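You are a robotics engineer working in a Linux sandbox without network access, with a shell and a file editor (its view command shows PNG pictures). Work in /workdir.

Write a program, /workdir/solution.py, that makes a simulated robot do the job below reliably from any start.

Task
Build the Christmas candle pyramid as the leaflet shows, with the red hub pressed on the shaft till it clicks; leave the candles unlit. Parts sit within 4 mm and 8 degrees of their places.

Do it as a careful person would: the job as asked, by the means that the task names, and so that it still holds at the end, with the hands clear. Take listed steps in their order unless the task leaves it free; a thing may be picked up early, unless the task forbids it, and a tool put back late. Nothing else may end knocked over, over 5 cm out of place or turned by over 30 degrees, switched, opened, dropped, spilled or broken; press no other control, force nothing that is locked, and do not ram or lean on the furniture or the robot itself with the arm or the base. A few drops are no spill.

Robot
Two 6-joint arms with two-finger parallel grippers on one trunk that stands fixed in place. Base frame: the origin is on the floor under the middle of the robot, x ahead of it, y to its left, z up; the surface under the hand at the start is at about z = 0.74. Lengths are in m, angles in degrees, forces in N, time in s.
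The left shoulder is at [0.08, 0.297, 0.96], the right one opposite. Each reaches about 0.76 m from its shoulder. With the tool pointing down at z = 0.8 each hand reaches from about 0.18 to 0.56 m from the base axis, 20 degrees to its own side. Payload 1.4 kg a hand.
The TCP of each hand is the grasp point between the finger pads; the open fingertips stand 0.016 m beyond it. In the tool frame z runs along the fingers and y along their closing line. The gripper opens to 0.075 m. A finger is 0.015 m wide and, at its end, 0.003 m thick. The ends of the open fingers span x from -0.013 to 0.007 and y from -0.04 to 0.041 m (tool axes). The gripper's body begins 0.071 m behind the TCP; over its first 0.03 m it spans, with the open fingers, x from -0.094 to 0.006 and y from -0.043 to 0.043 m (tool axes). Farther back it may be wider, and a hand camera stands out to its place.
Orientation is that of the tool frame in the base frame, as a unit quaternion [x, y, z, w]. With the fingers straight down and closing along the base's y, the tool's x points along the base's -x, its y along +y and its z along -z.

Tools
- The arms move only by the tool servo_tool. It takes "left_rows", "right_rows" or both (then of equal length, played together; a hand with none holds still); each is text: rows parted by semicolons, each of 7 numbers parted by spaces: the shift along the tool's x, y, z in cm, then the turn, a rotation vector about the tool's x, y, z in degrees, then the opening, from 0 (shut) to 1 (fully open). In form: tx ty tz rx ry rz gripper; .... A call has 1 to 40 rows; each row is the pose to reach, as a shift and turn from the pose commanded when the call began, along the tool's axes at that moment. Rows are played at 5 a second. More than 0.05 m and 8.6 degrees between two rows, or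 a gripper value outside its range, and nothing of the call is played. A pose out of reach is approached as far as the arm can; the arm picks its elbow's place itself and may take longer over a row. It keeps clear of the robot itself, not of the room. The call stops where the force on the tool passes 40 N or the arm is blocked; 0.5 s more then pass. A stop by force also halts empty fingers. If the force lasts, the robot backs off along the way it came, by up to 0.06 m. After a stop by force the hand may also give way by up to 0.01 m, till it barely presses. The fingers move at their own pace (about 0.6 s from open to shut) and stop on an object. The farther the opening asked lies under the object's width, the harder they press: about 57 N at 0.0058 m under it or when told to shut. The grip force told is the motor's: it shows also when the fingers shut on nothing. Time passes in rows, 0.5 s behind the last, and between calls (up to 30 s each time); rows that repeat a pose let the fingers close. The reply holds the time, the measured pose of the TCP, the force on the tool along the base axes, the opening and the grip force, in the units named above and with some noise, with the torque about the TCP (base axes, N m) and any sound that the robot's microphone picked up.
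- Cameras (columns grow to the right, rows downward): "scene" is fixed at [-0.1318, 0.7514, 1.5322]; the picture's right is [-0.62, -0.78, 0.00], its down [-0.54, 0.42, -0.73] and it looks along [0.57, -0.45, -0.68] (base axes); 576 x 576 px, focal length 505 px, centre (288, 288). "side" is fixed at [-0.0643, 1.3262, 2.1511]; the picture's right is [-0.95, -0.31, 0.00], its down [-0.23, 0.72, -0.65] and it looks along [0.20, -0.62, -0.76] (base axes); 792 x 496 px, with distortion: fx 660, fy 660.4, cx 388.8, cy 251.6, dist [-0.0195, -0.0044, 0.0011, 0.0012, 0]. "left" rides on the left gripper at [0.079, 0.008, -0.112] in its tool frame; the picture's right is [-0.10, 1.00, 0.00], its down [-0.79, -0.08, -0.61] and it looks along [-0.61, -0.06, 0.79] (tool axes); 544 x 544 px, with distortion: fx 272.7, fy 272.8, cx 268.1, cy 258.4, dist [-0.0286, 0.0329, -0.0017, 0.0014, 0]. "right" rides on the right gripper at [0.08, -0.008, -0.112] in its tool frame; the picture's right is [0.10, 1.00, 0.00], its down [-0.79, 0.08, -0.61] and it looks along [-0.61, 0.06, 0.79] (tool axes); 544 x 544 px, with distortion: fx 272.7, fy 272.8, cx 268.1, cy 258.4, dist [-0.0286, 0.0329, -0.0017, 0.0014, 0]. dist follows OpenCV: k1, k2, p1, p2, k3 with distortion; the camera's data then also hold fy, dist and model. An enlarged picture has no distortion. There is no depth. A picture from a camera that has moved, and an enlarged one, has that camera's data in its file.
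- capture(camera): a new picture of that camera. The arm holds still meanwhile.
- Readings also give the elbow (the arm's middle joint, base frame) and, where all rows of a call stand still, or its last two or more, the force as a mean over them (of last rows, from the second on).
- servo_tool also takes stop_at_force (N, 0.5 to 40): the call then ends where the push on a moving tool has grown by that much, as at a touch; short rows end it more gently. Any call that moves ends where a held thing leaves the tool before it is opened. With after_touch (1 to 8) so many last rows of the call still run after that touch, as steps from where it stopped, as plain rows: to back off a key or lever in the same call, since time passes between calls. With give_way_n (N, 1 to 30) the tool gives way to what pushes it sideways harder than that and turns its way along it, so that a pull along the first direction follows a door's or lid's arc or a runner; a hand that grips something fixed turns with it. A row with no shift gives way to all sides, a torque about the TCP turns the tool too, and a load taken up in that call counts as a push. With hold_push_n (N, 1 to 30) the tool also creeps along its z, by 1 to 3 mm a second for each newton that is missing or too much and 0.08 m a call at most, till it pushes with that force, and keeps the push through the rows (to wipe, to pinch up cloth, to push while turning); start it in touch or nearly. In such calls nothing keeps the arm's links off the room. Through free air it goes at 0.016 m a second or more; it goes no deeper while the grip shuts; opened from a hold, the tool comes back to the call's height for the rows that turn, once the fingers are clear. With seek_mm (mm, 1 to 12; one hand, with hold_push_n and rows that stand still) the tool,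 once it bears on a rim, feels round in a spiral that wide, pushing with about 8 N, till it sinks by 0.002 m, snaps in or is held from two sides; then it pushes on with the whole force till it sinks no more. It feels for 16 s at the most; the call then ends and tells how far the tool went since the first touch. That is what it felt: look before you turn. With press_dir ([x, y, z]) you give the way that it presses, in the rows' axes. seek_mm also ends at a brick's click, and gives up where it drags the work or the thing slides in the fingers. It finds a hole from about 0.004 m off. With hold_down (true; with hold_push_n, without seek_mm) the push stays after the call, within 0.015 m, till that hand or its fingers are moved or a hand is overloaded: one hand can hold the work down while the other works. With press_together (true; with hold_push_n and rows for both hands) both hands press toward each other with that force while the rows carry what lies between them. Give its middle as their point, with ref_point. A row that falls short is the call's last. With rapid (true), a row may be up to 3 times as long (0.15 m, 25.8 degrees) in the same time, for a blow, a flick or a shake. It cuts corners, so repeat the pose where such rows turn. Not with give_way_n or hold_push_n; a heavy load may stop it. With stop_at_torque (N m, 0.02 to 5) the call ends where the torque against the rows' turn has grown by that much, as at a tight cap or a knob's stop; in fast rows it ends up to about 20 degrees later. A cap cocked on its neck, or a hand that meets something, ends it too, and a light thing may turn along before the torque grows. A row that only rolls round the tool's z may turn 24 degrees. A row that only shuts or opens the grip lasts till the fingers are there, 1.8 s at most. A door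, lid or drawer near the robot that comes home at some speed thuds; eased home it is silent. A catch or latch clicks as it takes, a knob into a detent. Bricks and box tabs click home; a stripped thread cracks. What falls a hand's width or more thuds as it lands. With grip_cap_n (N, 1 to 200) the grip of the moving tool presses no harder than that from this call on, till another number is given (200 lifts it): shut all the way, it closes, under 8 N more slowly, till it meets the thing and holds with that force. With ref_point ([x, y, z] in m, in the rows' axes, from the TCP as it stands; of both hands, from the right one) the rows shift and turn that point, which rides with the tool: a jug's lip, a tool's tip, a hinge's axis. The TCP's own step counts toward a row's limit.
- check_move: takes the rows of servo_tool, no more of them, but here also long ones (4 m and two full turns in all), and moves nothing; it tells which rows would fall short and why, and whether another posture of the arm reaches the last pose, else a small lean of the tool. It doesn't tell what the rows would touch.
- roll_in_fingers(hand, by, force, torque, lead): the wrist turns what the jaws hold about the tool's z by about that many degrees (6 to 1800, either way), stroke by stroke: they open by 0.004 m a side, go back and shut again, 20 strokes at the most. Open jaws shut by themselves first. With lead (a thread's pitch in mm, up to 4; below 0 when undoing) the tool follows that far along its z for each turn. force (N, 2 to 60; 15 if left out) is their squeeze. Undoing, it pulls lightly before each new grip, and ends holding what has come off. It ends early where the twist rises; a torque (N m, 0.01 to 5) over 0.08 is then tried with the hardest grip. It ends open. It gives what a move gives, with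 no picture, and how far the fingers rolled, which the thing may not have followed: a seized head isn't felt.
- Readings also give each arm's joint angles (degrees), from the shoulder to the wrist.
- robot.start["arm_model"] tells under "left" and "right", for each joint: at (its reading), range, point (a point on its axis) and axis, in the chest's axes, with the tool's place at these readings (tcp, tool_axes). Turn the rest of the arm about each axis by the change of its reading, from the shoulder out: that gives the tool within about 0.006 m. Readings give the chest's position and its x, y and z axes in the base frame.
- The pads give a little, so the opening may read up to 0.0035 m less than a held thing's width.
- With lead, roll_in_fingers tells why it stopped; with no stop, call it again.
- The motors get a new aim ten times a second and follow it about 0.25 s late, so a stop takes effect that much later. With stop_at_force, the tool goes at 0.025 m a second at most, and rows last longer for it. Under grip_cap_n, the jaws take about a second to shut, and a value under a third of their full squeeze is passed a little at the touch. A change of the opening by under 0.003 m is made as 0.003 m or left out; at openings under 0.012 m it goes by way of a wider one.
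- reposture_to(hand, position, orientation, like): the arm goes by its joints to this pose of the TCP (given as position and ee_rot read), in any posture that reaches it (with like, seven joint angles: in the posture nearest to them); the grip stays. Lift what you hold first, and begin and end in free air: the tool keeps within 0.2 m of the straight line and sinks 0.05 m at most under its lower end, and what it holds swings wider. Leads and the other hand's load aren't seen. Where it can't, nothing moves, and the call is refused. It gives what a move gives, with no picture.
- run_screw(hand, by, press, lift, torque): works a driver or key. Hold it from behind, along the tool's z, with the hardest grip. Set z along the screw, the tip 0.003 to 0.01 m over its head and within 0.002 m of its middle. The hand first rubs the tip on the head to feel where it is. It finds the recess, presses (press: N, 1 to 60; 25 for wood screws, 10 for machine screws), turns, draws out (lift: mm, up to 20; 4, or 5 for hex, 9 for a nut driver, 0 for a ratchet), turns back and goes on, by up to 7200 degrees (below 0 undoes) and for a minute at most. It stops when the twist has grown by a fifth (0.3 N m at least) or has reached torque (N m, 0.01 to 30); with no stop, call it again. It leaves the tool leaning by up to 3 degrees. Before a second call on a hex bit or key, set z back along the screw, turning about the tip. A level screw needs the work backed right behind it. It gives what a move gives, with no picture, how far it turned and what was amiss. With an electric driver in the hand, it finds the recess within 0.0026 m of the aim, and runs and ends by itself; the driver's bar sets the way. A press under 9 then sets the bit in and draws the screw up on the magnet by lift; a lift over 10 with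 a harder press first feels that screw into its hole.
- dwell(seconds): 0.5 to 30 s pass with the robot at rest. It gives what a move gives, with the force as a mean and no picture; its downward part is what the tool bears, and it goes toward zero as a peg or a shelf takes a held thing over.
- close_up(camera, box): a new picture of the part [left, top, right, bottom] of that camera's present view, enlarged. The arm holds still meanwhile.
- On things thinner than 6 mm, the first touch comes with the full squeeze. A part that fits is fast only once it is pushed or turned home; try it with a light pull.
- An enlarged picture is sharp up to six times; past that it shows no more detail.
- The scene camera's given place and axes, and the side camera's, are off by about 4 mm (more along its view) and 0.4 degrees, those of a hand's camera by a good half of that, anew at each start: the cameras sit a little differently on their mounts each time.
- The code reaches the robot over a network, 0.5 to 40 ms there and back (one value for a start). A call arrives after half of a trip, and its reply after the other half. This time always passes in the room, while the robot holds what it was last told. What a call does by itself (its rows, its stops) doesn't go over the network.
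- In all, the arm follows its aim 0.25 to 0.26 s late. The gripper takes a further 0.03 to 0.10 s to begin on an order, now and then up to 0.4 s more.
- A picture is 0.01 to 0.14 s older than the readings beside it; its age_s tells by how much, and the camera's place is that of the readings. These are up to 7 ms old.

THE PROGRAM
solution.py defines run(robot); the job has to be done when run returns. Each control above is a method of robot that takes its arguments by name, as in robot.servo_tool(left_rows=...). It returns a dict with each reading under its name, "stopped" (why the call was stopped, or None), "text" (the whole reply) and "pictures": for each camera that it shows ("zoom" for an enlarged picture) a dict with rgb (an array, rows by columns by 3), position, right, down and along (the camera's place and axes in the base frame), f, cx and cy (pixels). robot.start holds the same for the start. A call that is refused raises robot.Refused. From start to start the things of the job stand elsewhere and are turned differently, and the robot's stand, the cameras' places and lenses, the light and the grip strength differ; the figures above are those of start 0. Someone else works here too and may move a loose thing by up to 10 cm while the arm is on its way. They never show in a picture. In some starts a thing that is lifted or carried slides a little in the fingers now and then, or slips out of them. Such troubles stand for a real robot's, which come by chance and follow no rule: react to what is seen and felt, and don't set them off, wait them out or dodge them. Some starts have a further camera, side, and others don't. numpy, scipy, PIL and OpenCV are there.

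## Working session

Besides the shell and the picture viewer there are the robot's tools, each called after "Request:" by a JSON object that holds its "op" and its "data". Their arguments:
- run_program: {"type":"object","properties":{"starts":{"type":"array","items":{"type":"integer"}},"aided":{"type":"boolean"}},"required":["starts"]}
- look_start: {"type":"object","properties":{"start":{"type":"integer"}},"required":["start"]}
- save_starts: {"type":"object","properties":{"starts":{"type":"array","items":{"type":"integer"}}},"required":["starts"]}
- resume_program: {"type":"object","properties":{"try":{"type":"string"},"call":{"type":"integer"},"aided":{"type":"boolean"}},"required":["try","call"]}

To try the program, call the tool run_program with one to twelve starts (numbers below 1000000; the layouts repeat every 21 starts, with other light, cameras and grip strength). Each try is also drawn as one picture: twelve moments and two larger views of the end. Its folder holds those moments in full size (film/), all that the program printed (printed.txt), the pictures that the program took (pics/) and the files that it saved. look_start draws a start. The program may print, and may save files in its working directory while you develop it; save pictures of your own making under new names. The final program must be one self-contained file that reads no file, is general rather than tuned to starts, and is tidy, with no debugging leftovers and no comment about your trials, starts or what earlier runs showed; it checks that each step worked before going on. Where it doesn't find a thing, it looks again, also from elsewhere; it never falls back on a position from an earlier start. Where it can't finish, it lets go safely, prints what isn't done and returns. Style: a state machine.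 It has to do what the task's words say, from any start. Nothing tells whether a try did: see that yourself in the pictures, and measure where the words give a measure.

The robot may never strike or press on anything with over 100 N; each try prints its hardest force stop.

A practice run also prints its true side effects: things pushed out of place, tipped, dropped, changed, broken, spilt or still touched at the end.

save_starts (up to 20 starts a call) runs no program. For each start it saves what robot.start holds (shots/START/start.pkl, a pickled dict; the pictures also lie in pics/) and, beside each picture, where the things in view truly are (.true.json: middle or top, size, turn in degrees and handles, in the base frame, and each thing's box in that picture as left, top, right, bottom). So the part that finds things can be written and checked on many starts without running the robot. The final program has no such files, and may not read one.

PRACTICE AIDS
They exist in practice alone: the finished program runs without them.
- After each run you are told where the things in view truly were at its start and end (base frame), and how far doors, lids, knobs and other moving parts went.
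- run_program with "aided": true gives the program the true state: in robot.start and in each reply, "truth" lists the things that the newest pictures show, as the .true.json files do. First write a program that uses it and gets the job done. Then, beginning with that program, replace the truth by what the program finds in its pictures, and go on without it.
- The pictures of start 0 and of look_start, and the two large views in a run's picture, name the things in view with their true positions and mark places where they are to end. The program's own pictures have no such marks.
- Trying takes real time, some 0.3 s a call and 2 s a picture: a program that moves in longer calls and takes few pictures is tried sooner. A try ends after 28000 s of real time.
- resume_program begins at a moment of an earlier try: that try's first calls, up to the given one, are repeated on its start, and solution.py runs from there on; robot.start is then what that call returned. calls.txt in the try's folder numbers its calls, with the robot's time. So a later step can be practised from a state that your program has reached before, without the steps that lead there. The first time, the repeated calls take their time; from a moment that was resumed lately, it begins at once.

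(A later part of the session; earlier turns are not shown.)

```bash
cd /workdir && cat src/e_find.py && cat dev/meet.py dev/ed.py dev/mk.sh dev/all.sh
```

```text
# ---------------------------------------------------------------------------------------------
# Searching: where a picture was taken from, and where things lie, without a close guess.
# ---------------------------------------------------------------------------------------------

SPINS = wrap(np.arange(180) * 2 * DEG)


def edge_field(colour):
    """Edges as complex numbers of size up to 1, at twice the angle of their normal."""
    logs = log_colour(colour) * CONTRAST
    slope = cv2.Sobel(logs, -1, 1, 0, scale=0.25) + 1j * cv2.Sobel(logs, -1, 0, 1, scale=0.25)
    return (slope ** 2).sum(-1) / ((np.abs(slope) ** 2).sum(-1) + 0.15 ** 2)


def camera_guesses(view, frames, count=6):
    """Poses of the camera from which the flat parts of the frames would look most like the picture.
    It may be shifted by 0.2 m and turned by 8 degrees from where it is believed to be."""
    step, cells = 4 * MM, (256, 384)
    believed = view.camera.T
    eye = believed[:3, 3]
    spots, turns = [], []
    for frame in frames:
        local, tangent = frame.shape.outline(apply(inv(frame.T), eye))[:2]
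        points, tangent = apply(frame.T, local), tangent @ frame.T[:3, :3].T
        keep = (points[:, 2] < 25 * MM) & (np.abs(tangent[:, 2]) < 0.1)
        spots.append((eye + (points - eye) * (eye[2] / (eye[2] - points[:, 2:])))[keep] - eye * (1, 1, 0))
        turns.append(-(tangent[keep, 1] + 1j * tangent[keep, 0]) ** 2 * frame.shape.spacing)
    spots, turns = np.vstack(spots), np.concatenate(turns)
    waves = np.meshgrid(*(scipy.fft.fftfreq(n) for n in cells), indexing='ij')
    blur = np.exp(-2 * math.pi ** 2 * (waves[0] ** 2 + waves[1] ** 2))
    yaws, templates = np.arange(-8, 9, 2) * DEG, []
    for yaw in yaws:
        template = np.zeros(cells, complex)
        index = np.round(spots @ rz(yaw).T / step).astype(int)
        np.add.at(template, (index[:, 0] % cells[0], index[:, 1] % cells[1]), turns * np.exp(-2j * yaw))
        templates.append(np.complex64(np.conj(scipy.fft.fft2(template)) * blur))
    offsets = np.stack([*np.meshgrid(*((np.arange(n) - n // 2) * step for n in cells), indexing='ij'),
                        np.zeros(cells)], -1)
    plausible_shift = norm(offsets) < 0.2
    found = []
    for tilt in itertools.product(np.arange(-7.5, 8, 2.5) * DEG, repeat=2):
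        camera = turned(believed, rot([*tilt, 0]), eye)
        pixels, depth = view.pixels(apply(believed @ inv(camera), offsets + eye * (1, 1, 0)))
        field = edge_field(view.sample(pixels, 1)) * (view.inside(pixels, 4) & (depth > 0.03))
        spectrum = scipy.fft.fft2(np.complex64(field))
        for yaw, template in zip(yaws, templates):
            match = scipy.fft.ifft2(spectrum * template).real * plausible_shift
            best = np.unravel_index(match.argmax(), cells)
            found.append((match[best], shifted(turned(camera, rz(-yaw), eye), -offsets[best] @ rz(yaw))))
    return [camera for _, camera in sorted(found, key=lambda item: -item[0])[:count]]


class Volume:
    """Values on a grid that fills a box."""

    def __init__(self, low, high, step):
        axes = [np.arange(*span, dtype=np.float32) for span in zip(low, high, step)]
        self.low, self.step, self.size = np.float32(low), np.float32(step), [len(axis) for axis in axes]
        self.cells = np.stack(np.meshgrid(*axes, indexing='ij'), -1).reshape(-1, 3)

    def index(self, points):
        index = ((points - self.low) / self.step + 0.5).astype(np.int32)
        return np.ravel_multi_index(np.moveaxis(index, -1, 0), self.size, mode='clip')

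    def draw(self, chance, count, rng):
        chance = np.float64(chance) * (self.cells[:, 0] > TABLE_EDGE - 20 * MM) + 1e-12
        return rng.choice(len(chance), count, p=chance / chance.sum())


class Evidence:
    """How far some views agree on each stuff in each cell of a box, and on level edges of pine near its floor."""

    def __init__(self, views, low, high):
        self.box = Volume((*low, -16 * MM), (*high, 130 * MM), vec(4, 4, 4) * MM)
        self.floor = Volume((*low, -9 * MM), (*high, 48 * MM), vec(2, 2, 4) * MM)
        shares = np.zeros((len(self.box.cells), BLACK + 2), np.float32)
        edges = np.zeros((*self.floor.size, 2), np.complex64)
        for view in views:
            maps = self.maps(view)
            shares += self.lookup(view, maps, self.box.cells)[1]
            for k, level in enumerate(np.moveaxis(self.floor.cells.reshape(*self.floor.size, 3), 2, 0)):
                pixels, found = self.lookup(view, maps[..., [PINE, -1]], level)
                edges[..., k, 0] += edge_field(view.sample(pixels)) * cv2.dilate(found[..., 0], np.ones((3, 3)))
                edges[..., k, 1] += found[..., 1]
        self.shares = (shares[:, :-1] / (shares[:, -1:] + 1)).T.copy()
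        self.edges = (edges[..., 0] / (edges[..., 1] + 1)).ravel()

    @staticmethod
    def maps(view):
        """At half the picture's size: a map for each stuff, and one of where the hand isn't in the way."""
        pixels = np.stack(np.meshgrid(*(np.arange(1, n + 1, 2.0) for n in view.size)), -1)
        logs = log_colour(view.sample(pixels, 1))
        maps = [resemblance(logs, stuff, (0.2, 0.025, 0.03)) for stuff in range(BLACK + 1)]
        maps[PINE] *= np.clip((logs[..., 1] + 0.22 * (logs[..., 0] - 5)) / 0.7, 0, 1) ** 2
        coarse = pixels[2::4, 2::4]
        shown = view.shows(view.camera.T[:3, 3] + view.rays(coarse.reshape(-1, 2)) * 0.25).reshape(coarse.shape[:2])
        shown = cv2.resize(np.float32(shown), pixels.shape[1::-1])
        return np.stack(maps + [np.ones_like(shown)], -1) * shown[..., None]

    @staticmethod
    def lookup(view, maps, points):
        """The points' pixels and what the maps hold there, weighted by how near and how steep the view is."""
        pixels, depth = view.pixels(points)
        column, row = np.moveaxis((np.clip(pixels, 0, view.size - 1) / 2).astype(int), -1, 0)
        rays = points - np.float32(view.camera.T[:3, 3])
        weight = rays[..., 2] ** 2 / (rays ** 2).sum(-1) ** 2 * (view.inside(pixels, 4) & (depth > 0.05))
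        return pixels, maps[row, column] * weight[..., None]

    def explain(self, frame):
        """Strikes out what a solid accounts for."""
        near = np.flatnonzero(norm(self.box.cells - np.float32(frame.middle)) < frame.shape.radius + FAR)
        near = near[frame.shape.distance(apply(np.float32(inv(frame.T)), self.box.cells[near])) < 8 * MM]
        self.shares[np.ix_(list(set(frame.shape.stuffs) - {None}), near)] *= 0.3

    def guesses(self, shape, rolls, rng):
        """Likely poses of a shape, the best first. It stands (roll 0) or lies, rolled about its x by one of rolls.
        A turned shape is found by its colours, a flat one also by its edges."""
        points, stuff, weight = probes(shape, rng)
        flat = shape.flat

        def poses(rows):
            axes = rz(rows[:, 3]) @ ry(rows[:, 4]) @ rx(rows[:, 5])
            return pose(rows[:, :3] - axes @ shape.centre, axes)

        def rate(rows):
            T = np.float32(poses(rows))
            lowest = (T[:, 2, :3] @ shape.corners.T).min(1) + T[:, 2, 3]
            adrift = (np.maximum(np.abs(lowest - 6 * MM) - 16 * MM, 0) + np.maximum(TABLE_EDGE - rows[:, 0], 0)
                      + np.clip(lowest - 3 * MM, 0, 9 * MM) * (rows[:, 5] == 0) / 2)
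            score = self.shares[stuff, self.box.index(apply(T, points))] @ weight - adrift / (30 * MM)
            if not flat:
                return score
            along = (T[:, 1, :3] + 1j * T[:, 0, :3]) @ np.float32(rims[:, 3:6].T)
            return 0.3 * score - 2 * (self.edges[self.floor.index(apply(T, np.float32(rims[:, :3])))] * along.conj() ** 2).real.mean(1)

        count = 200000 if flat else 40000
        rows = np.zeros((count, 6))
        rows[:, 3], rows[:, 5] = rng.uniform(0, 2 * math.pi, count), rng.choice(rolls, count)
        if flat:
            rims = shape.edges[(shape.edges[:, 0] > 50 * MM) | (rng.random(len(shape.edges)) < 0.4)]
            rims = rims[rng.choice(len(rims), 60, replace=False)]
            cells, anchors = self.floor.draw(np.abs(self.edges) ** 3, count, rng), rims[rng.integers(len(rims), size=count)]
            along = (rx(rows[:, 5]) @ anchors[:, 3:6, None])[..., 0]
            rows[:, 3] = -np.angle(self.edges[cells]) / 2 - np.arctan2(along[:, 1], along[:, 0]) + math.pi * rng.integers(2, size=count)
            rows[:, :3], rows[:, 4], anchors = self.floor.cells[cells], rng.normal(0, 0.15, count), anchors[:, :3]
        else:
            main = np.bincount(stuff).argmax()
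            rows[:, :3] = self.box.cells[self.box.draw(self.shares[main] ** 4, count, rng)]
            anchors = rng.choice(points[(weight > 0) & (stuff == main)], count)
        rows[:, :3] -= (poses(rows)[:, :3, :3] @ (anchors - shape.centre)[..., None])[..., 0]
        for width in (1, 0.8, 0.6, 0.4, 0.3, 0.2, 0.15):
            score = np.concatenate([rate(some) for some in np.array_split(rows, 1 + len(rows) // 4000)])
            order = np.argsort(-score)
            bins = np.round(rows[order] / (0.04, 0.04, 1, math.pi / 2, 9, math.pi / 2)) % (99, 99, 1, 4, 1, 4) @ (1, 100, 0, 1e4, 0, 1e5)
            best = order[np.sort(np.unique(bins, return_index=True)[1])[:int(100 + 250 * width) * 2]]
            found, lying = list(zip(score[best], poses(rows[best]))), rows[best, 5:] != 0
            steps = rng.normal(0, width, (24, len(best), 6)) * (vec(3, 3, 3, 50, 70, 200) if flat else vec(6, 6, 6, 250, 150, 250)) / 1000
            steps[..., 4:] *= lying
            steps[0] = 0
            rows = (rows[best] + steps).reshape(-1, 6)
        return found


def probes(shape, rng, count=50):
    """Points in the shape and just around it, the stuff there or nearby, and weights that tell the two apart."""
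    points = shape.skin[rng.integers(len(shape.skin), size=1500)] + rng.normal(0, 4 * MM, (1500, 3))
    points = points[points[:, 2] < 125 * MM]
    depth = (np.einsum('cfd,pd->pcf', shape.planes[..., :3], points) - shape.planes[..., 3]).max(2)
    inner, outer = (np.flatnonzero(where)[:count] for where in (depth.min(1) < 0, depth.min(1) > 4.5 * MM))
    chosen = np.concatenate([inner, outer])
    weight = np.concatenate([np.full(len(inner), 1 / len(inner)), np.full(len(outer), -0.8 / len(outer))])
    return np.float32(points[chosen]), np.array(shape.stuffs)[depth.argmin(1)[chosen]], weight


def best_views(views, frame, count):
    """The sharpest views of a frame, no two from the same place."""
    points, chosen = apply(frame.T, frame.shape.corners[::3]), {}
    sharpness = [view.shows(points).mean() ** 2 * view.focal[0] / np.median(norm(points - view.camera.T[:3, 3])) for view in views]
    for k in np.argsort(sharpness)[::-1]:
        if sharpness[k] > 0 and len(chosen) < count:
            chosen.setdefault(views[k].camera.T.tobytes(), views[k])
    return list(chosen.values())


def spin_scores(T, spots, views, solids):
    """How well some spots of colour, in the frame T, match the views at each of the SPINS about its z."""
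    places, stuff = (np.array(column) for column in zip(*spots))
    points = apply(T @ pose(rotation=rz(SPINS)), places)
    score = np.zeros(len(SPINS))
    for view in views:
        shown = view.shows(points.reshape(-1, 3), solids).reshape(points.shape[:2])
        match = resemblance(log_colour(view.sample(view.pixels(points)[0])), stuff, (0.3, 0.1, 0.1))
        score += ((match - 0.3) * shown).sum(1)
    return (score + np.roll(score, 1) + np.roll(score, -1)) / 3


def respin(frame, scores):
    """Turns a frame about its z to the best of the SPINS. Returns the scores as seen from there."""
    best = np.argmax(scores - 0.02 * np.abs(SPINS))
    frame.local = frame.local @ pose(rotation=rz(SPINS[best]))
    return np.roll(scores, -best)


def overlap(a, b, depth=2.5 * MM):
    return a.shape.distance(apply(inv(a.T) @ b.T, b.shape.skin[::3])).min() < -depth or (
        a.shape is b.shape and norm(a.middle - b.middle) < 12 * MM)


def refine(frame, views, solids, doubt, reaches, any_spin=True):
    """Fits a frame to views that were kept. Returns the share of its edges that they bear out, and their merit."""
    upright = frame.T[2, 2] > 0.9995 and not frame.shape.flat
    centre = Frame(frame.T @ pose(frame.shape.centre))
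    frame.attach(centre)
    free = {centre: spread(doubt, vec(0.05, 0.05, 2) * doubt if upright else 2 * doubt)}
    if frame.shape.spots and any_spin:
        Fit(views, [frame], solids + [frame], free, reaches[:2])
        respin(frame, spin_scores(frame.T, frame.shape.spots, views, solids + [frame]))
        reaches = reaches[1:]
    share, count = Fit(views, [frame], solids + [frame], free, reaches).support()
    frame.attach(None)
    frame.seen = share, count
    return share * min(1, count / 120), (share - 0.55) * math.sqrt(count) - 0.5 * (frame.T[2, 2] < -0.6)


def twins(frame):
    """Poses with nearly the same outline: a flat part turned over, the squat hub upright at any turn,
    a lying part end for end."""
    shape, poses = frame.shape, []
    if shape.flat:
        poses = [frame.T @ turned(pose(), rx(math.pi), np.median(shape.skin, axis=0))]
    elif shape.symmetry == 6:
        poses = pose(frame.middle - shape.centre if frame.T[2, 2] > 0.9 else frame.middle * (1, 1, 0), rz(np.arange(4) * 15 * DEG))
    elif abs(frame.T[2, 2]) < 0.5:
        poses = shifted(turned(frame.T, rz(math.pi), frame.middle), np.outer((-14, -7, 0, 7, 14), frame.T[:3, 2] * (1, 1, 0)) * MM)
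    return [frame] + [Frame(T, None, shape) for T in poses]


def best_fit(frames, views, solids, doubt, reaches):
    """Refines some frames. Returns the one of most merit and the share of its edges that the views bear out."""
    marks = [refine(frame, views, solids, doubt, reaches) for frame in frames]
    k = np.argmax([merit for _, merit in marks])
    return frames[k], marks[k][0]


def slid_poses(thing, views, rng, count=14):
    """Poses, told by their colours, into which a thing may have slid and swung between the pads that hold it."""
    shape, size = thing.shape, rng.choice((0.15, 0.4, 1), (20000, 1))
    local = pose(rng.normal(0, 0.6 * shape.radius, (len(size), 3)) * (1, 0, 1) * size, ry(rng.normal(0, size[:, 0]))) @ thing.local
    T = np.float32(thing.parent.T @ local[shape.distance(apply(inv(local), (-0.003, 0, 0.006))) < 4 * MM][:4000])
    points, stuff, weight = probes(shape, rng)
    score = np.zeros(len(T))
    for view in views if len(T) else ():
        pixels = view.pixels(apply(T, points))[0]
        score += (resemblance(log_colour(view.sample(pixels, 1)), stuff, (0.2, 0.04, 0.04)) * view.inside(pixels)) @ weight
    found, corners = [thing.T], shape.corners[::4]
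    for guess in T[np.argsort(-score)[:600]]:
        if len(found) < count and norm(apply(np.array(found), corners) - apply(guess, corners)).max(1).min() > 9 * MM:
            found.append(np.float64(guess))
    return found


def detect(kind, count, views, guesses, solids):
    """Up to count frames with the kind's shape that the views bear out and that lie in none of the solids."""
    tried, found = [], []
    for score, T in guesses:
        frame = Frame(T, None, kind.shape)
        if score > 0.15 and len(tried) < kind.tries and sum(norm(frame.middle - other.middle) < 22 * MM for other in tried) < 3 and not any(
                overlap(frame, other, 6 * MM) for other in solids[1:]):
            tried.append(frame)
    marks = [refine(frame, best_views(views, frame, 3), solids, 4, (9, 6, 3)) for frame in tried]
    for (share, _), frame in sorted(zip(marks, tried), key=lambda item: -item[0][1]):
        if share > 0.3 and len(found) < count and not any(overlap(frame, other) for other in found + solids[1:]):
            frame, share = best_fit(twins(frame), best_views(views, frame, 5), solids + found, 2, (5, 4, 3))
            frame.share = share  # dev
            if share > 0.48:
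                found.append(frame)
    return found
from off import *
import re
for d in sorted(glob.glob('/workdir/runs/03[1-9]_*')):
    L=load(d); job=None; seen=0
    for k,e in enumerate(L):
        if e['name']=='servo_tool' and 'other arm' in e['r']['text']:
            if job is None: job=job_at(d.split('/')[-1])
            seen+=1
            if seen>3: continue
            w=job.world; r=e['r']; H=[];HT=[]
            for a in w.arms:
                q=arm_angles(a.root,read_pose(r,a.side))[0]; T=arm_frames(a.root,q)[2]
                wd=r[a.side+'_gripper_width']
                H.append((apply(T,hand_points(a,wd,'corners')),link_balls(a.root,q),T,wd,q))
                qt=q+a.errors(q,np.zeros(6),a.state); HT.append(hull(a,qt,wd))
            def btw(p,b): return norm(p[:,None]-b)-LINK_RADII
            bb=(btw(H[0][1],H[1][1])-LINK_RADII[:,None]); lr=btw(H[0][0],H[1][1]); rl=btw(H[1][0],H[0][1])
            hh=hand_distance(w.arms[0],apply(inv(H[0][2])@H[1][2],hand_points(w.arms[1],H[1][3],'skin')),H[0][3]).min()
            def desc(m,a,h): 
                i,j=np.unravel_index(m.argmin(),m.shape); return '%5.1f p%s b%d'%(m.min()*1000,np.round(hand_points(a,h[3],'corners')[i]*1000),j)
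            print(d.split('/')[-1],e['n'],'bb %.0f'%(bb.min()*1000),np.array(np.unravel_index(bb.argmin(),bb.shape)),'L',desc(lr,w.arms[0],H[0]),'R',desc(rl,w.arms[1],H[1]),'hh %.0f'%(hh*1000),'| read %.0f true %.0f'%(arms_apart(H[0][:2],H[1][:2])*1000,arms_apart(*HT)*1000))
def sub(f,a,b):
    f='/workdir/'+f; s=open(f).read(); assert s.count(a)==1,(f,a,s.count(a)); open(f,'w').write(s.replace(a,b))
def between(f,a,b,new):
    f='/workdir/'+f; s=open(f).read(); i=s.index(a); j=s.index(b,i) if b else len(s); open(f,'w').write(s[:i]+new+s[j:])
A,B,C,Dd,E,F,G,H,I,J,K=('src/'+n+'.py' for n in 'a_geo b_shape c_parts d_see e_find f_arm g_plan h_world i_grips j_hands k_job'.split())
#!/bin/bash
# dev build: sources, hooks and extra lines; mk.sh [-s STOP] [-r RUN CALL] [files]
cd /workdir; X=""
while [[ $1 == -* ]]; do case $1 in
 -s) X+="STOP_AT='$2'"$'\n'; shift 2;;
 -r) X+=$(python3 - <<P
import pickle,base64,glob
c=pickle.load(open(glob.glob('runs/$2*/ck%04d.pkl'%$3)[0],'rb')); c['pictures']={s:dict(a['lens']) for s,a in zip(('left','right'),c['arms'])}
print('RESUME=%r'%base64.b64encode(pickle.dumps(c)))
P
)$'\n'; shift 3;;
esac; done
(cat src/*.py dev/rec.py dev/hook.py; echo "$X"; cat /dev/null "$@") > solution.py; python3 -m py_compile solution.py
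#!/bin/bash
cd /workdir/dev; export OMP_NUM_THREADS=1 OPENBLAS_NUM_THREADS=1
(python3 dry.py ${A:-0 2 4 6 8 10 12 14 16 18 20} > ../tmp/o1 2>&1 & python3 dry.py ${B:-1 3 5 7 9 11 13 15 17 19} > ../tmp/o2 2>&1; wait); sort -n ../tmp/o1 ../tmp/o2 | cut -c1-190
```

```bash
cd /workdir && cat src/d_see.py
```

```text
# ---------------------------------------------------------------------------------------------
# Seeing: frames with uncertain poses are fitted so that their shapes' edges lie on the pictures'.
# ---------------------------------------------------------------------------------------------

def spread(shift, turn):
    """A pose's covariance from its deviations in millimetres and degrees, for all axes or each."""
    return np.diag(np.concatenate([np.ones(3) * shift * MM, np.ones(3) * turn * DEG]) ** 2 + 1e-12)


class Frame:
    """A pose within a parent frame, perhaps with a shape."""

    def __init__(self, local, parent=None, shape=None):
        self.local, self.parent, self.shape = np.array(local), parent, shape

    @property
    def T(self):
        return self.local if self.parent is None else self.parent.T @ self.local

    @property
    def middle(self):
        return apply(self.T, self.shape.centre)

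    def chain(self):
        return [self] + (self.parent.chain() if self.parent else [])

    def attach(self, parent):
        self.local = self.T if parent is None else inv(parent.T) @ self.T
        self.parent = parent


def camera_pose(picture):
    u, _, v = np.linalg.svd(np.column_stack([picture['right'], picture['down'], picture['along']]))
    return pose(picture['position'], u @ v)


def log_colour(rgb):
    """Brightness, warmth (red over blue) and hue (purple over green), all as logarithms."""
    return np.log(rgb + np.float32(8)) @ np.float32([(1 / 3, 1, 1), (1 / 3, 0, -2), (1 / 3, -1, 1)])


GREY = 140
CONTRAST = np.float32((1, 1.4, 1.4))
COLOUR_RANGES = np.float32([
    [(2.8, 0.4, 0.04), (5.5, 1.3, 0.42)],        # TEAK
    [(3.4, 0.3, -0.22), (5.6, 1.08, 0.0)],       # PINE
    [(2.8, 0.75, 0.75), (5.2, 2.2, 2.2)],        # RED
    [(2.6, -0.25, -1.6), (4.7, 0.15, -0.7)],     # GREEN
    [(4.2, 0.04, -0.05), (6.0, 0.18, 0.05)],     # WHITE
    [(1.0, 0.0, -0.1), (4.5, 0.2, 0.12)],        # BLACK
    [(1.0, -0.25, -0.12), (5.5, 0.04, 0.06)],    # TRAY
    [(1.0, -1.0, -1.0), (3.9, 2.2, 2.2)],        # HOLE
    [(4.0, 0.0, -0.65), (6.0, 1.3, 0.05)],       # BRASS
    [(3.5, 0.8, -0.25), (5.4, 2.0, 0.35)]])      # ORANGE


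def resemblance(logs, stuff, softness=(0.4, 0.14, 0.1)):
    """How well balanced colours suit a stuff, from 0 to 1."""
    ranges = COLOUR_RANGES[stuff]
    excess = np.maximum(np.maximum(ranges[..., 0, :] - logs, logs - ranges[..., 1, :]), 0)
    return 1 / (1 + excess ** 2 @ np.float32(softness) ** -2)


class View:
    """A picture and the frame of its camera. Pixels here are those of a lens without distortion.
    The gain, once it is known, makes the tray a neutral GREY."""

    def __init__(self, picture, camera, gain=None):
        self.camera, self.gain, self.blinds = camera, gain, []
        self.rgb = np.asarray(picture['rgb'], np.uint8)
        self.size = vec(*self.rgb.shape[1::-1])
        self.focal = vec(picture['f'], picture.get('fy', picture['f']))
        self.middle = vec(picture['cx'], picture['cy'])
        self.dist = picture.get('dist')
        self.levels = [self.rgb]

    def keep(self, blinds):
        """Fixes the camera where it is now, with the solids that are in its way and may move on."""
        self.camera, self.blinds = Frame(self.camera.T), [Frame(solid.T, None, solid.shape) for solid in blinds]
        return self

    def shows(self, points, solids=()):
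        shown = self.inside(self.pixels(points)[0], 5)
        for solid in [*self.blinds, *solids]:
            back, margin = inv(solid.T), 2 * MM if solid in self.blinds else -0.2 * MM
            shown[shown] = ~solid.shape.hides(apply(back, self.camera.T[:3, 3]), apply(back, points[shown]), margin)
        return shown

    def pixels(self, points):
        seen = apply(inv(self.camera.T), points)
        depth = np.maximum(seen[..., 2], 1e-3)
        return seen[..., :2] / depth[..., None] * self.focal + self.middle, depth

    def rays(self, pixels):
        flat = (pixels - self.middle) / self.focal
        return unit(np.concatenate([flat, np.ones(flat.shape[:-1] + (1,))], -1) @ self.camera.T[:3, :3].T)

    def on_level(self, pixels, z):
        rays, eye = self.rays(pixels), self.camera.T[:3, 3]
        return eye + rays * ((z - eye[2]) / np.minimum(rays[..., 2:], -1e-3))

    def inside(self, pixels, border=0):
        return ((pixels > border) & (pixels < self.size - border)).all(-1)

    def distorted(self, pixels):
        if self.dist is None:
            return pixels
        k1, k2, p1, p2, k3 = self.dist
        x, y = np.moveaxis(np.clip((pixels - self.middle) / self.focal, -2, 2), -1, 0)
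        r2 = x * x + y * y
        scale = 1 + r2 * (k1 + r2 * (k2 + r2 * k3))
        return np.stack([x * scale + 2 * p1 * x * y + p2 * (r2 + 2 * x * x),
                         y * scale + 2 * p2 * x * y + p1 * (r2 + 2 * y * y)], -1) * self.focal + self.middle

    def sample(self, pixels, level=0):
        """Colours at a two-dimensional array of pixels, blurred by halving the picture level times."""
        while len(self.levels) <= level:
            self.levels.append(cv2.pyrDown(self.levels[-1]))
        where = ((self.distorted(pixels) - 0.5) / 2 ** level).astype(np.float32)
        colours = cv2.remap(self.levels[level], where, None, cv2.INTER_LINEAR, borderMode=cv2.BORDER_REPLICATE)
        return np.float32(colours) if self.gain is None else colours * self.gain

    def balance(self, tray):
        """Sets the gain from the brighter of the greyish pixels on the tray's top."""
        self.gain = None
        pixels = self.pixels(apply(tray.T, tray.shape.skin[np.abs(tray.shape.skin[:, 2]) < 0.1 * MM]))[0]
        colours = self.sample(pixels[self.inside(pixels, 5)][None])[0]
        logs = log_colour(colours)
        self.gain = GREY / np.median(colours[(norm(logs[:, 1:]) < 0.4) & (logs[:, 0] > np.percentile(logs[:, 0], 40))], 0)
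        return self.gain


class Outline:
    """The points of some frames' edges that show in a view."""

    def __init__(self, view, frames, solids, spacing=5.0, most=150):
        self.view = view
        eye = view.camera.T[:3, 3]
        found = []
        for k, frame in enumerate(frames):
            T = frame.T
            local, tangent, own, other, lottery = frame.shape.outline(apply(inv(T), eye))
            point = apply(T, local)
            pixel, depth = view.pixels(point)
            step = view.pixels(point + tangent @ T[:3, :3].T * frame.shape.spacing * MM)[0] - pixel
            chance = np.where(view.inside(pixel, 5) & (depth > 0.03), norm(step) / spacing, 0)
            limit = most * (3 if frame.shape.radius > 0.1 else 1.5)
            keep = lottery < chance * min(1, limit / max(chance.sum(), 1))
            found.append((local[keep], point[keep], unit(step[keep]), own[keep], other[keep], np.full(keep.sum(), k)))
        local, point, tangent, own, other, owner = (np.concatenate(column) for column in zip(*found))
        shown = np.ones(len(point), bool)
        for solid in [*solids, *view.blinds]:
            back = inv(solid.T)
            mine = owner == (frames.index(solid) if solid in frames else -1)
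            for group, margin in ((mine, -0.25 * MM), (~mine, getattr(solid, 'blur', 0.6 * MM))):
                i = np.flatnonzero(group & shown)
                if len(i):
                    shown[i] = ~solid.shape.hides(apply(back, eye), apply(back, point[i]), margin)
        self.frames = frames
        self.local, self.tangent, self.own, self.other, self.owner = (
            column[shown] for column in (local, tangent, own, other, owner))
        self.normal = self.tangent[:, ::-1] * (-1, 1)
        self.pixel, self.depth = view.pixels(point[shown])

    def __len__(self):
        return len(self.owner)

    def points(self):
        poses = np.array([frame.T for frame in self.frames])[self.owner]
        return np.einsum('pij,pj->pi', poses[:, :3, :3], self.local) + poses[:, :3, 3]

    def weights(self):
        """An edge with the same stuff on both sides often doesn't show, so little hangs on its being found."""
        view, points = self.view, self.points()
        eye, faint = view.camera.T[:3, 3], self.own == self.other
        beside = view.rays(view.pixels(points)[0] + self.normal * (1.2 * MM * view.focal[0] / self.depth)[:, None])
        for k, frame in enumerate(self.frames):
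            i = np.flatnonzero((self.owner == k) & (self.other < 0))
            if len(i) and frame.shape.radius < 0.1:
                faint[i] = frame.shape.hides(apply(inv(frame.T), eye), apply(inv(frame.T), eye + beside[i]), 0)
        return np.where(faint, 0.25, 1)

    def linearise(self, free):
        """How far each point has moved along its normal, and how that changes with the free frames."""
        view, points = self.view, self.points()
        pixel, depth = view.pixels(points)
        scaled = self.normal * view.focal
        slope = np.column_stack([scaled, -(self.normal * (pixel - view.middle)).sum(1)]) / depth[:, None]
        slope = slope @ view.camera.T[:3, :3].T
        jacobian = np.zeros((len(points), 6 * len(free)))
        chains, watcher = [frame.chain() for frame in self.frames], view.camera.chain()
        for k, frame in enumerate(free):
            sign = (np.array([frame in chain for chain in chains], int) - (frame in watcher))[self.owner]
            i = np.flatnonzero(sign)
            if len(i):
                axes = frame.parent.T[:3, :3] if frame.parent else np.eye(3)
                push = slope[i] * sign[i, None]
                jacobian[i, 6 * k:6 * k + 3] = push @ axes
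                jacobian[i, 6 * k + 3:6 * k + 6] = np.cross(points[i] - frame.T[:3, 3], push) @ axes
        return ((pixel - self.pixel) * self.normal).sum(1), jacobian

    def measure(self, reach):
        """Finds the three likeliest edges within reach pixels across each point."""
        level = int(np.clip(math.ceil(math.log2(max(reach, 1) / 14)), 0, 3))
        self.reach, self.stride = reach, 2 ** level
        stride = self.stride
        half = math.ceil(reach / stride) + 3
        line = self.pixel[:, None] + np.arange(-half, half + 1)[:, None] * stride * self.normal[:, None]
        before, middle, after = (self.view.sample(line + k * stride * self.tangent[:, None], level)
                                 for k in (-1.5, 0, 1.5))
        colour = (before + middle + after) / 3
        slope = norm(colour[:, 2:] - colour[:, :-2])
        sideways = norm(after - before)[:, 2:-2] * (2 / 3)
        left, peak, right = slope[:, :-2], slope[:, 1:-1], slope[:, 2:]
        logs = log_colour(colour)
        inner, outer = logs[:, :-4], logs[:, 4:]
        contrast = norm((outer - inner) * CONTRAST)
        score = contrast ** 2 / (contrast ** 2 + 0.15 ** 2) * peak ** 2 / (peak ** 2 + 4 * sideways ** 2 + 25)
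        own, other = self.own[:, None], self.other[:, None]
        score *= np.where(own == HOLE, np.clip((outer[..., 0] - inner[..., 0]) / 0.2, 0.1, 1), 1)
        if self.view.gain is not None:
            beyond = resemblance(outer, np.where(other < 0, own, other))
            score *= np.where(own == HOLE, 1, resemblance(inner, own)) * np.where(other >= 0, beyond, 1 - 0.35 * beyond * (own != TRAY))
        score *= (peak > left) & (peak >= right) & self.view.inside(line[:, 2:-2], 2 * stride)
        offset = np.arange(2 - half, half - 1) + (right - left) / np.maximum(2 * (2 * peak - left - right), 1e-6)
        best = np.argsort(-score, 1)[:, :3]
        self.score = np.take_along_axis(score, best, 1)
        self.offset = np.where(self.score > 0, np.take_along_axis(offset, best, 1), 0) * stride


class Fit:
    """Moves the free frames (a dict of each to its covariance) to match the views, pass by pass.
    Each pass looks for edges within its reach, in millimetres."""

    def __init__(self, views, frames, solids, free, reaches=(4, 1.5), most=150):
        self.free, self.rng = list(free), np.random.default_rng(0)
        priors = [frame.local.copy() for frame in self.free]
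        self.information = np.zeros((6 * len(free),) * 2)
        for k, frame in enumerate(self.free):
            self.information[6 * k:6 * k + 6, 6 * k:6 * k + 6] = np.linalg.inv(free[frame])
        self.covariance = np.linalg.inv(self.information)
        for reach in reaches:
            self.outlines = [o for o in (Outline(view, frames, solids, most=most) for view in views) if len(o)]
            if not self.outlines:
                break
            for o in self.outlines:
                o.measure(max(3.0, reach * MM * o.view.focal[0] / np.median(o.depth)))
            self.gather(frames)
            for shares in ((0.5, 0.35, 0.25, 0.18), (0.12, 0.12)):
                moved, jacobian = (np.concatenate(c) for c in zip(*(o.linearise(self.free) for o in self.outlines)))
                wish = np.concatenate([gap(frame.local, prior) for frame, prior in zip(self.free, priors)])
                miss, step = self.offset - moved[:, None], np.zeros(len(wish))
                if reach > 2 and len(shares) > 2:
                    for k in range(0, len(wish), 6):
                        step[k:k + 6] = self.explore(jacobian[:, k:k + 6], miss - (jacobian @ step)[:, None],
                                                     self.information[k:k + 6, k:k + 6], wish[k:k + 6])
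                    shares = shares[2:]
                steps, stiffness = self.descend(step[None], slice(None), jacobian, miss, self.information, wish, shares)
                self.covariance = np.linalg.inv(stiffness[0])
                for frame, step in zip(self.free, steps.reshape(-1, 6)):
                    frame.local = nudged(frame.local, step)
            miss = (miss - (jacobian @ steps[0])[:, None]) / np.maximum(1.2 * self.stride, reach / 4 * self.scale)[:, None]
            self.marks = (self.score * np.exp(-0.5 * miss ** 2)).max(1)
        self.frames, self.weights = frames, np.concatenate([o.weights() for o in self.outlines] + [np.zeros(0)])

    def gather(self, frames):
        """Pools the outlines' measurements. The errors of a shape don't average out over its points."""
        self.offset, self.score, self.owner = (np.concatenate([getattr(o, name) for o in self.outlines])
                                               for name in ('offset', 'score', 'owner'))
        self.reach, self.stride = (np.concatenate([np.full(len(o), getattr(o, name)) for o in self.outlines])
                                   for name in ('reach', 'stride'))
        self.scale = np.concatenate([o.view.focal[0] * MM / o.depth for o in self.outlines])
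        worth = np.array([40 if frame.shape.radius > 0.1 else 20 for frame in frames])
        self.crowd = np.maximum(np.bincount(self.owner, minlength=len(frames)) / worth, 1)[self.owner]

    def likelihood(self, rows, miss, share):
        width = np.maximum(0.8 * self.stride[rows], self.reach[rows] * share)
        return self.score[rows] * np.exp(-0.5 * (miss / width[:, None]) ** 2), width

    def descend(self, steps, rows, jacobian, miss, information, wish, shares):
        """Improves several steps at once, trusting the edges within ever smaller shares of the reach."""
        for share in shares:
            belief, width = self.likelihood(rows, miss - (steps @ jacobian.T)[..., None], share)
            noise = (1.5 * width) ** 2 + (0.3 * self.scale[rows]) ** 2 * self.crowd[rows]
            belief /= (belief.sum(-1, keepdims=True) + 0.08) * noise[:, None]
            stiffness = information + (jacobian.T * belief.sum(-1)[:, None]) @ jacobian
            pull = information @ wish + (belief * miss).sum(-1) @ jacobian
            steps = np.linalg.solve(stiffness, pull[..., None])[..., 0]
        return steps, stiffness

    def explore(self, jacobian, miss, information, wish, count=40):
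        """The best step for one frame, among those that begin with a few edges drawn by lot."""
        rows = np.flatnonzero(jacobian.any(1) & (self.score[:, 0] > 0.15))
        if len(rows) < 8:
            return np.zeros(6)
        rows = rows[::1 + len(rows) // 300]
        jacobian, miss, score = jacobian[rows], miss[rows], self.score[rows]
        point, which = np.divmod(self.rng.choice(score.size, (count, 5), p=score.ravel() / score.sum()), 3)
        slopes = jacobian[point] / self.stride[rows][point, None] / 2
        pull = information @ wish + np.einsum('hpd,hp->hd', slopes, miss[point, which] / self.stride[rows][point] / 2)
        steps = np.linalg.solve(information + np.swapaxes(slopes, 1, 2) @ slopes, pull[..., None])[..., 0]
        steps[0] = self.descend(np.zeros((1, 6)), rows, jacobian, miss, information, wish, (0.5, 0.35))[0]
        steps = self.descend(steps, rows, jacobian, miss, information, wish, (0.25, 0.18, 0.12))[0]
        belief = self.likelihood(rows, miss - (steps @ jacobian.T)[..., None], 0.1)[0].sum(-1)
        strain = np.einsum('hi,ij,hj->h', steps - wish, information, steps - wish)
        return steps[(np.log(belief + 0.08).sum(1) * min(1, 80 / len(rows)) - 6 * np.log1p(strain / 12)).argmax()]

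    def support(self, frame=None):
        """The share of the frame's visible edge points that found an edge, and their number."""
        if not self.outlines:
            return 0.0, 0
        mine = np.ones(len(self.owner), bool) if frame is None else self.owner == self.frames.index(frame)
        return self.weights[mine & (self.marks > 0.25)].sum() / max(self.weights[mine].sum(), 1), mine.sum()

    def spread(self, frame):
        k = 6 * self.free.index(frame)
        return self.covariance[k:k + 6, k:k + 6]
```

```bash
cd /workdir/dev && export OMP_NUM_THREADS=1 OPENBLAS_NUM_THREADS=1 && timeout 550 python3 meet.py 2>&1 | cut -c1-200; cat off.py | head -80
```

```text
031_start12 756 bb 83 [2 8] L 282.2 p[  85.   21. -140.] b8 R  -7.1 p[ 103.    6. -124.] b1 hh 17 | read -27 true -19
031_start12 758 bb 31 [4 8] L 147.3 p[ -29.   26. -196.] b8 R  10.6 p[-95.  44. -64.] b6 hh 17 | read -9 true -12
031_start12 763 bb 9 [2 8] L 184.3 p[ -29.   26. -196.] b8 R  23.6 p[  84.    6. -139.] b0 hh 17 | read -6 true -10
033_start12 1011 bb 68 [7 1] L 108.5 p[ 104.   -7. -125.] b7 R  18.1 p[ 103.  -22. -124.] b6 hh 6 | read -2 true -4
033_start12 1013 bb 68 [7 1] L 108.5 p[ 104.   -7. -125.] b7 R  18.2 p[ 103.  -22. -124.] b6 hh 6 | read -2 true -4
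033_start12 1015 bb 68 [7 1] L 108.5 p[ 104.   -7. -125.] b7 R  18.4 p[ 103.  -22. -124.] b6 hh 6 | read -2 true -3
033_start7 1525 bb 90 [7 8] L 115.5 p[ -59.   26. -196.] b8 R  -1.2 p[ -6. -15.  14.] b8 hh 17 | read -21 true -8
034_start43 831 bb 1 [7 8] L  53.5 p[ -59.  -26. -196.] b8 R  14.7 p[-95. -44. -92.] b7 hh 7 | read -14 true -13
034_start47 691 bb 46 [7 8] L  85.0 p[ -59.   26. -196.] b8 R  11.6 p[-97.  39. -64.] b7 hh 4 | read -8 true 7
034_start47 695 bb 44 [7 8] L  74.0 p[ -70.   15. -196.] b8 R  11.7 p[-97. -39. -64.] b8 hh 2 | read -8 true 14
034_start47 696 bb 44 [7 8] L  74.1 p[ -70.   15. -196.] b8 R  11.7 p[-97. -39. -64.] b8 hh 3 | read -8 true 14
034_start50 463 bb 30 [3 8] L 157.9 p[ -29.   26. -196.] b8 R  70.0 p[-97.  44. -64.] b6 hh 17 | read 15 true 21
034_start50 467 bb 30 [3 8] L 158.0 p[ -29.   26. -196.] b8 R  69.9 p[-97.  44. -64.] b6 hh 17 | read 15 true 21
034_start50 471 bb 30 [3 8] L 158.0 p[ -29.   26. -196.] b8 R  69.7 p[-97.  44. -64.] b6 hh 17 | read 15 true 21
# offline harness: restore a checkpoint on a stand-in robot, replay the logged looks
from base import *
import glob,pickle
from fake import Fake
_h=open('/workdir/dev/hook.py').read(); exec(_h[_h.index('_ARM='):_h.index('_choose=')])
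def log(*a): print(*a)
import base as _b; _b.log=log
def rundir(run): return sorted(glob.glob(f'/workdir/runs/{run}') or glob.glob(f'/workdir/runs/{run}*'))[0]
_kinds={}; _prep=Kind.prepare
def _prep2(self,arm):
    if self.name not in _kinds: _prep(self,arm); _kinds[self.name]=self.grasps,self.widths,self.costs,self.square
    self.grasps,self.widths,self.costs,self.square=_kinds[self.name]
Kind.prepare=_prep2
make_kinds=functools.cache(make_kinds); tray_shape=functools.cache(tray_shape); palm_shape=functools.cache(palm_shape); finger_shape=functools.cache(finger_shape); camera_shape=functools.cache(camera_shape)
def job_at(run,ck='end'):
    d=rundir(run); r=Fake(int(d.split('start')[1])%21,False); r.n=0; job=Job(r)
    c=pickle.load(open(f'{d}/end.pkl' if ck=='end' else f'{d}/ck{ck:04d}.pkl','rb')); restore(job,c)
    for a in job.world.arms:
        r.T[a.side]=a.command; r.r[a.side+'_position']=list(a.command[:3,3]); r.r[a.side+'_ee_rot']=list(Rotation.from_matrix(a.command[:3,:3]).as_quat()); r.r[a.side+'_gripper_width']=a.width
    return job
def set_state(w,st):
    fr=w.parts+[None]*0
    for a,d in zip(w.arms,st['arms']):
        a.hand.local=d['T']; a.camera.local=d['cam']; a.stalk.local=pose(d['cam'][:3,3]); a.width=d['width']; a.gain=d['gain']; a.held=None
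        for f,s in zip(a.fingers,(1,-1)): f.local=pose((0,s*a.width/2,0))
    for t,(n,T,p) in zip(w.parts,st['things']):
        t.known=n!='?'; t.parent=None; t.local=T
    for t,(n,T,p) in zip(w.parts,st['things']):
        if p is not None:
            Frame.attach(t,w.parts[p] if p>=0 else w.arms[p+2].hand)
            if p<0: w.arms[p+2].held=t
def notes(run):
    d=rundir(run); L=load(d); P={}
    for e in L:
        if e['name']!='note' and e['r']['pictures'] and e['name']!='start': P[e['pic']]=e
    return {e['kw']['id']:dict(e['kw'],n=e['n'],get=lambda e=e:[(pic(d,P[k]),s) for k,s in e['kw']['pics']]) for e in L if e['name']=='note' and e['tag']=='fit'}
def views_of(w,n,when='after'):
    set_state(w,n[when]); arm={a.side:a for a in w.arms}
    return [View(p,arm[s].camera,arm[s].gain) for p,s in n['get']()]
def kept(w,N,ids):
    return [v.keep(w.hands()) for i in ids for v in views_of(w,N[i])]
```

```bash
cd /workdir && cat src/c_parts.py; cat dev/fake.py dev/dry.py
```

```text
# ---------------------------------------------------------------------------------------------
# The kit. The world frame is the tray's: origin on its top, x away from the robot, y to the left.
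# ---------------------------------------------------------------------------------------------

TABLE_EDGE = -265 * MM


def tray_shape():
    """The board with its racks for pillars, candles, figures and paddles."""
    s = Shape(2.5, 4.5).box(-212, 129.6, -380, 380, -9, 0, TRAY, foot=False)
    s.box(-102, -74, -290, -124, 0, 12, TRAY).box(-176, -148, -215, -39, 0, 12, TRAY).box(-178, -146, -16, 128, 0, 10, TRAY)
    for y in (0, 56, 112):
        s.disc((-162, y), 3.5, 10, HOLE, TRAY)
    for x in (-140.1, -4.1):
        s.box(x - 12.9, x + 12.7, 153, 337, 0, 20, TRAY).box(x + 44.2, x + 49.8, 153, 337, 0, 19.8, TRAY)
        for y in (170, 245, 320):
            s.mark(rectangle(x - 6.1, x + 6.1, y - 3.9, y + 3.9), 20, HOLE, TRAY)
    return s.done()


def base_shape():
    s = Shape(1.5, 5).prism(ring(102.7 / math.cos(math.pi / 8), 8, math.pi / 8), 0, 18, TEAK)
    for centre in ring(73.5, 4, math.pi / 4):
        s.disc(centre, 4.6, 18, HOLE, TEAK)
    for centre in ring(85, 4):
        s.disc(centre, 7.4, 18, HOLE, BRASS).disc(centre, 15, 18, BRASS, TEAK)
    return s.disc((0, 0), 4.2, 18, HOLE, BRASS).disc((0, 0), 8, 18, BRASS, TEAK).done(4)


def cross_shape():
    s = Shape()
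    for k in range(2):
        s.prism(rectangle(-85.2, 85.2, -10.7, 10.7, 5.5), 0, 9, TEAK, pose(rotation=rz((k + 0.5) * math.pi / 2)))
    for centre in ring(73.5, 4, math.pi / 4):
        s.disc(centre, 5, 9, HOLE, TEAK)
    s.lathe([(17, 0), (17, 9), (13.7, 11.5), (13.7, 22.5), (12.2, 24)], TEAK)
    return s.disc((0, 0), 4.9, 24, HOLE, TEAK).done(4)


def turntable_shape():
    s = Shape().lathe([(55.9, 13.9), (55.9, 23.05)], WHITE, creases=(1,))
    s.lathe([(2.5, 0), (3.7, 2), (3.7, 13.9)], PINE)
    s.lathe([(4, 23.05), (4, 163), (3, 164), (2.5, 164), (2.5, 177.6), (1.3, 180)], PINE)
    for centre in ring(35, 3, math.pi):
        s.disc(centre, 3.4, 23.05, HOLE, WHITE)
    return s.done(3)


def hub_shape():
    s = Shape().lathe([(27, 0), (28.9, 2), (28.9, 20)], RED, creases=(2,))
    s.lathe([(7, 20), (5, 24), (8, 31), (6.2, 36.6), (4.2, 38)], RED)
    for k in range(6):
        s.mark(rectangle(13.2, 24.8, -3.7, 3.7) @ rz(k * math.pi / 3)[:2, :2].T, 20, HOLE, RED)
    return s.done(6)


def pillar_shape():
    half = [(8, 10), (8, 24.3), (5.6, 28.5), (7.6, 33.3), (5.6, 38.5), (7.5, 48.5)]
    return Shape().lathe([(2.6, 0), (4, 1.8), (4, 10)] + half + [(r, 136 - z) for r, z in half[::-1]]
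                         + [(4, 126), (4, 135), (2.5, 137)], PINE).done()


def candle_shape():
    return Shape().lathe([(5.8, 0), (7, 1.5), (7, 66), (1.3, 74)], RED).done()


def tree_shape():
    s = Shape().lathe([(1.8, 0), (3, 1.2), (3, 7), (9, 7), (9, 10), (4.5, 10), (4.5, 15)], PINE)
    return s.lathe([(15, 15), (15, 23.6), (10.5, 28), (12, 28), (12, 36.7), (7.7, 41), (9, 41), (9, 49.7), (5, 54),
                    (6, 54), (0.7, 67)], GREEN).done()


def snowman_shape():
    """It faces along x."""
    s = Shape().lathe([(1.8, 0), (3, 1.2), (3, 7)], PINE)
    s.lathe([(8.6, 7), (11.9, 10.8), (13.7, 15), (14, 19.2), (13.2, 23.5), (11, 27.7), (8.6, 30.2)], WHITE)
    s.lathe([(9.2, 30.2), (9.2, 32.6)], RED).lathe([(8, 32.6), (9.5, 35.4), (10, 38.4), (9.4, 41.7), (7.6, 45)], WHITE)
    for radius, angle, z in ((14.6, 0, 19), (13.5, 0, 24.5), (10, 21, 42), (10, -21, 42)):
        s.spot(polar(radius, angle * DEG, z), HOLE)
    for radius in (11, 12, 13, 14):
        s.spot(vec(radius, 0, 38.5), ORANGE)
    return s.lathe([(11, 45), (11, 47.4), (7, 47.4), (7, 59)], BLACK).done()


def paddle_shape():
    """Origin at the middle of the tenon's end; x along the stem, z up."""
    along = pose((0, 0, 0), vec((0, 0, 1), (1, 0, 0), (0, 1, 0)))
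    s = Shape().prism(rectangle(-5, 5, 13, 23.7, 0.7), -5.1, 56.7, PINE, along, sharp=False)
    s.box(-5.1, 5.1, -3.1, 3.1, 0, 13, PINE, sharp=False)
    half = vec((52.3, 9), (96, 21.8), (99.5, 21.4), (102.4, 19.4), (106.8, 12.8), (110.7, 4.7))
    s.prism(np.vstack([half * (1, -1), half[::-1]]), -1, 1, PINE, pose((0, 0, 18.3), rx(30.5 * DEG)), sharp=False)
    return s.done()


def finger_shape(side):
    """The finger on the tool's +y or -y side, measured from its pad."""
    s = Shape(1.5)
    cuts = [with_z(rectangle(back, 6, *sorted((side * inner, side * outer))), z) for z, back, inner, outer in
            ((14.5, -6.4, 0, 2.7), (-12, -30, 0.9, 7.1), (-50, -64, 2.7, 23.2), (-63.5, -97, 2.7, 24.5))]
    for upper, lower in zip(cuts, cuts[1:]):
        s.loft(lower, upper, BLACK, sharp=False, foot=False, lid=upper is cuts[0])
    s.box(-97, 7, *sorted((side * -8, side * 25)), -72, -63.5)
    return s.done()


def palm_shape():
    """The gripper's body and motor."""
    s = Shape(grain=7).box(-95, 7, -44, 44, -92, -64).box(-95, -70, -16, 16, -112, -92)
    return s.prism(ring(30, 12, 0, (-44, 0)), -196, -92).done()


def camera_shape():
    """The hand camera on its stalk, in the tool's axes but from the lens."""
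    s = Shape().box(-98, 0, -6, 6, -18, -6)
    return s.box(-12, 12, -14, 14, -26, -3, frame=pose(rotation=ry(-38 * DEG))).done()
# dev: a kinematic stand-in for the robot, to try the logic offline
import pickle, numpy as np
from scipy.spatial.transform import Rotation as R_
class Fake:
    class Refused(Exception): pass
    def __init__(s,n,truth=True):
        import json
        s.start=pickle.load(open(f'/workdir/shots/{n}/start.pkl','rb')); s.r={k:v for k,v in s.start.items() if k!='pictures'}
        if truth:
            from truths import things
            s.start['truth']=things(n)
        s.T={h:s._pose(h) for h in('left','right')}; s.T0=dict(s.T); s.held=dict(left=0,right=0); s.rows=0; s.calls=0; s.pics=0
    def _pose(s,h):
        T=np.eye(4); T[:3,3]=s.r[h+'_position']; T[:3,:3]=R_.from_quat(s.r[h+'_ee_rot']).as_matrix(); return T
    def servo_tool(s,**kw):
        s.calls+=1
        for h in('left','right'):
            if h+'_rows' in kw:
                rows=np.array([[float(v) for v in r.split()] for r in kw[h+'_rows'].split(';')]); s.rows+=len(rows)
                assert len(rows)<=40
                S=np.eye(4); S[:3,3]=rows[-1,:3]/100; S[:3,:3]=R_.from_rotvec(np.radians(rows[-1,3:6])).as_matrix(); s.T[h]=s.T[h]@S
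                s.r[h+'_position']=list(s.T[h][:3,3]); s.r[h+'_ee_rot']=list(R_.from_matrix(s.T[h][:3,:3]).as_quat()); s.r[h+'_gripper_width']=rows[-1,6]*.075 or s.held[h]
        return dict(s.r,pictures={},stopped=None,text='')
    def dwell(s,**kw): return dict(s.r,pictures={},stopped=None)
    def reposture_to(s,**kw): return dict(s.r,pictures={},stopped=None,time_s=0)
    def _pic(s,camera):
        p=dict(s.start['pictures'][camera]); s.pics+=1
        if camera in s.T:
            M=s.T[camera]@np.linalg.inv(s.T0[camera])
            p['position']=M[:3,:3]@p['position']+M[:3,3]
            for k in('right','down','along'): p[k]=M[:3,:3]@p[k]
        p['rgb']=np.zeros_like(p['rgb']); return p
    def capture(s,camera): return dict(pictures={camera:s._pic(camera)},stopped=None)
    def close_up(s,camera,box): return dict(pictures={'zoom':s._pic(camera)},stopped=None)
# dry run: the logic on a kinematic stand-in with perfect sight, from the survey checkpoints
from off import *
import off,sys,traceback
def surveyed(k):
    return [os.path.basename(os.path.dirname(p)) for p in sorted(glob.glob(f'/workdir/runs/02[067]_start{k}/ck0043.pkl'))][-1]
OUT=[]
def _log(*a): OUT.append(' '.join(map(str,a)))
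import base as _b
_b.log=off.log=_log
class F:
    views=[]
def sight(self,eyes,things,*a,**k):
    eyes[0].robot.pics+=len(eyes)+1
    return F
Hands.sight=sight; Hands.face=lambda *a:None
def study(self,thing):
    if not thing.facing[0]: self.world.go_to_see(thing,-thing.T[:3,0]-.5*EZ); thing.facing[0]=1
Hands.study=study
_press=Hands.press
def press(self,thing,grip): _press(self,thing,grip); grip.arm.clicks+=1
Hands.press=press
Job.survey=lambda self:None
_co=Hands.close_on
def close_on(self,thing,grip):
    grip.arm.robot.held[grip.arm.side]=grip.width; return _co(self,thing,grip)
Hands.close_on=close_on
def insert(self,eyes,seat,*a):
    arm=eyes[0]; thing=arm.held
    arm.glide(shifted(seat.goal(thing),EZ*(seat.depth+5*MM))@inv(thing.local),.01); arm.glide(seat.goal(thing)@inv(thing.local),.01); thing.local=inv(arm.hand.T)@seat.goal(thing)
    arm.robot.calls+=6; arm.robot.pics+=15
Hands.insert=insert
FRICTION_LAG[:]=0
_way=Space.way
def way(self,a,b,*k):
    t=time.time(); r=_way(self,a,b,*k); t=time.time()-t
    if r is not None:
        q=np.vstack([np.linspace(u,v,25) for u,v in zip([a,*r],r)]); c=self.clearance(q,*k)
        if t>1.5 or len(r)>4 or c.min()<min(c[0],c[-1],.008)-.002: _log('      way %.1fs n=%d min %.1f ends %.1f %.1f'%(t,len(r),c.min()*1e3,c[0]*1e3,c[-1]*1e3))
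    else: _log('      no way %.1fs'%t,self.clearance([a,b],*k)*1000)
    return r
Space.way=way
def dry(k,stop=None):
    job=job_at(surveyed(k),43); OUT.clear(); t=time.time(); state=job.choose; n=0
    for a in job.world.arms: a.state[STRAY]=0; a.state[DRIFT]=0
    job.snowman.facing[:]=0; job.hub.local=pose(job.hub.middle*(1,1,0),rz(yaw_of(job.hub.T)))
    try:
        while state and n<400:
            n+=1; OUT.append('== '+state.__name__)
            state=state()
            if job.step and job.step.name==stop: break
    except Exception as e:
        OUT.append('!! '+repr(e)+' '+' < '.join(f.name for f in traceback.extract_tb(e.__traceback__)[::-1]))
        if not isinstance(e,Blocked): traceback.print_exc()
    c=collections.Counter(OUT); r=job.robot
    open(f'/workdir/tmp/dry{k}.txt','w').write('\n'.join(l for l in OUT if not l.startswith(('==','   grasp','   width','   final','   steered','   push','      hover','   lifted')))+'\n')
    pickle.dump(checkpoint(job),open(f'/workdir/tmp/dry{k}.pkl','wb'))
    print(k,'kit %.0f %.0f'%tuple(inv(job.world.arms[0].stand)[:2,3]*1000),'seated',sum(p.seat is not None for p in job.world.parts),'over',c['== hand_over'],'steer',c['== steer'],'calls',r.calls,'pics',r.pics,'%.0fs'%(time.time()-t),job.step and job.step.name,OUT[-1] if OUT[-1][0]=='!' else '',flush=True)
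    return job
def at_end(k):
    job=job_at(surveyed(k),43); restore(job,pickle.load(open(f'/workdir/tmp/dry{k}.pkl','rb')))
    r=job.robot
    for a in job.world.arms:
        r.T[a.side]=a.command; r.r[a.side+'_position']=list(a.command[:3,3]); r.r[a.side+'_ee_rot']=list(Rotation.from_matrix(a.command[:3,:3]).as_quat()); r.r[a.side+'_gripper_width']=a.width; r.held[a.side]=a.width
    job.step=next((step for step in job.steps if job.free_seats(step)),None)
    return job
def lean_of(G): return np.round(np.arccos(np.clip(-G[...,2,2],-1,1))/DEG)
if __name__=='__main__':
    for k in sys.argv[1:]: dry(int(k))
```

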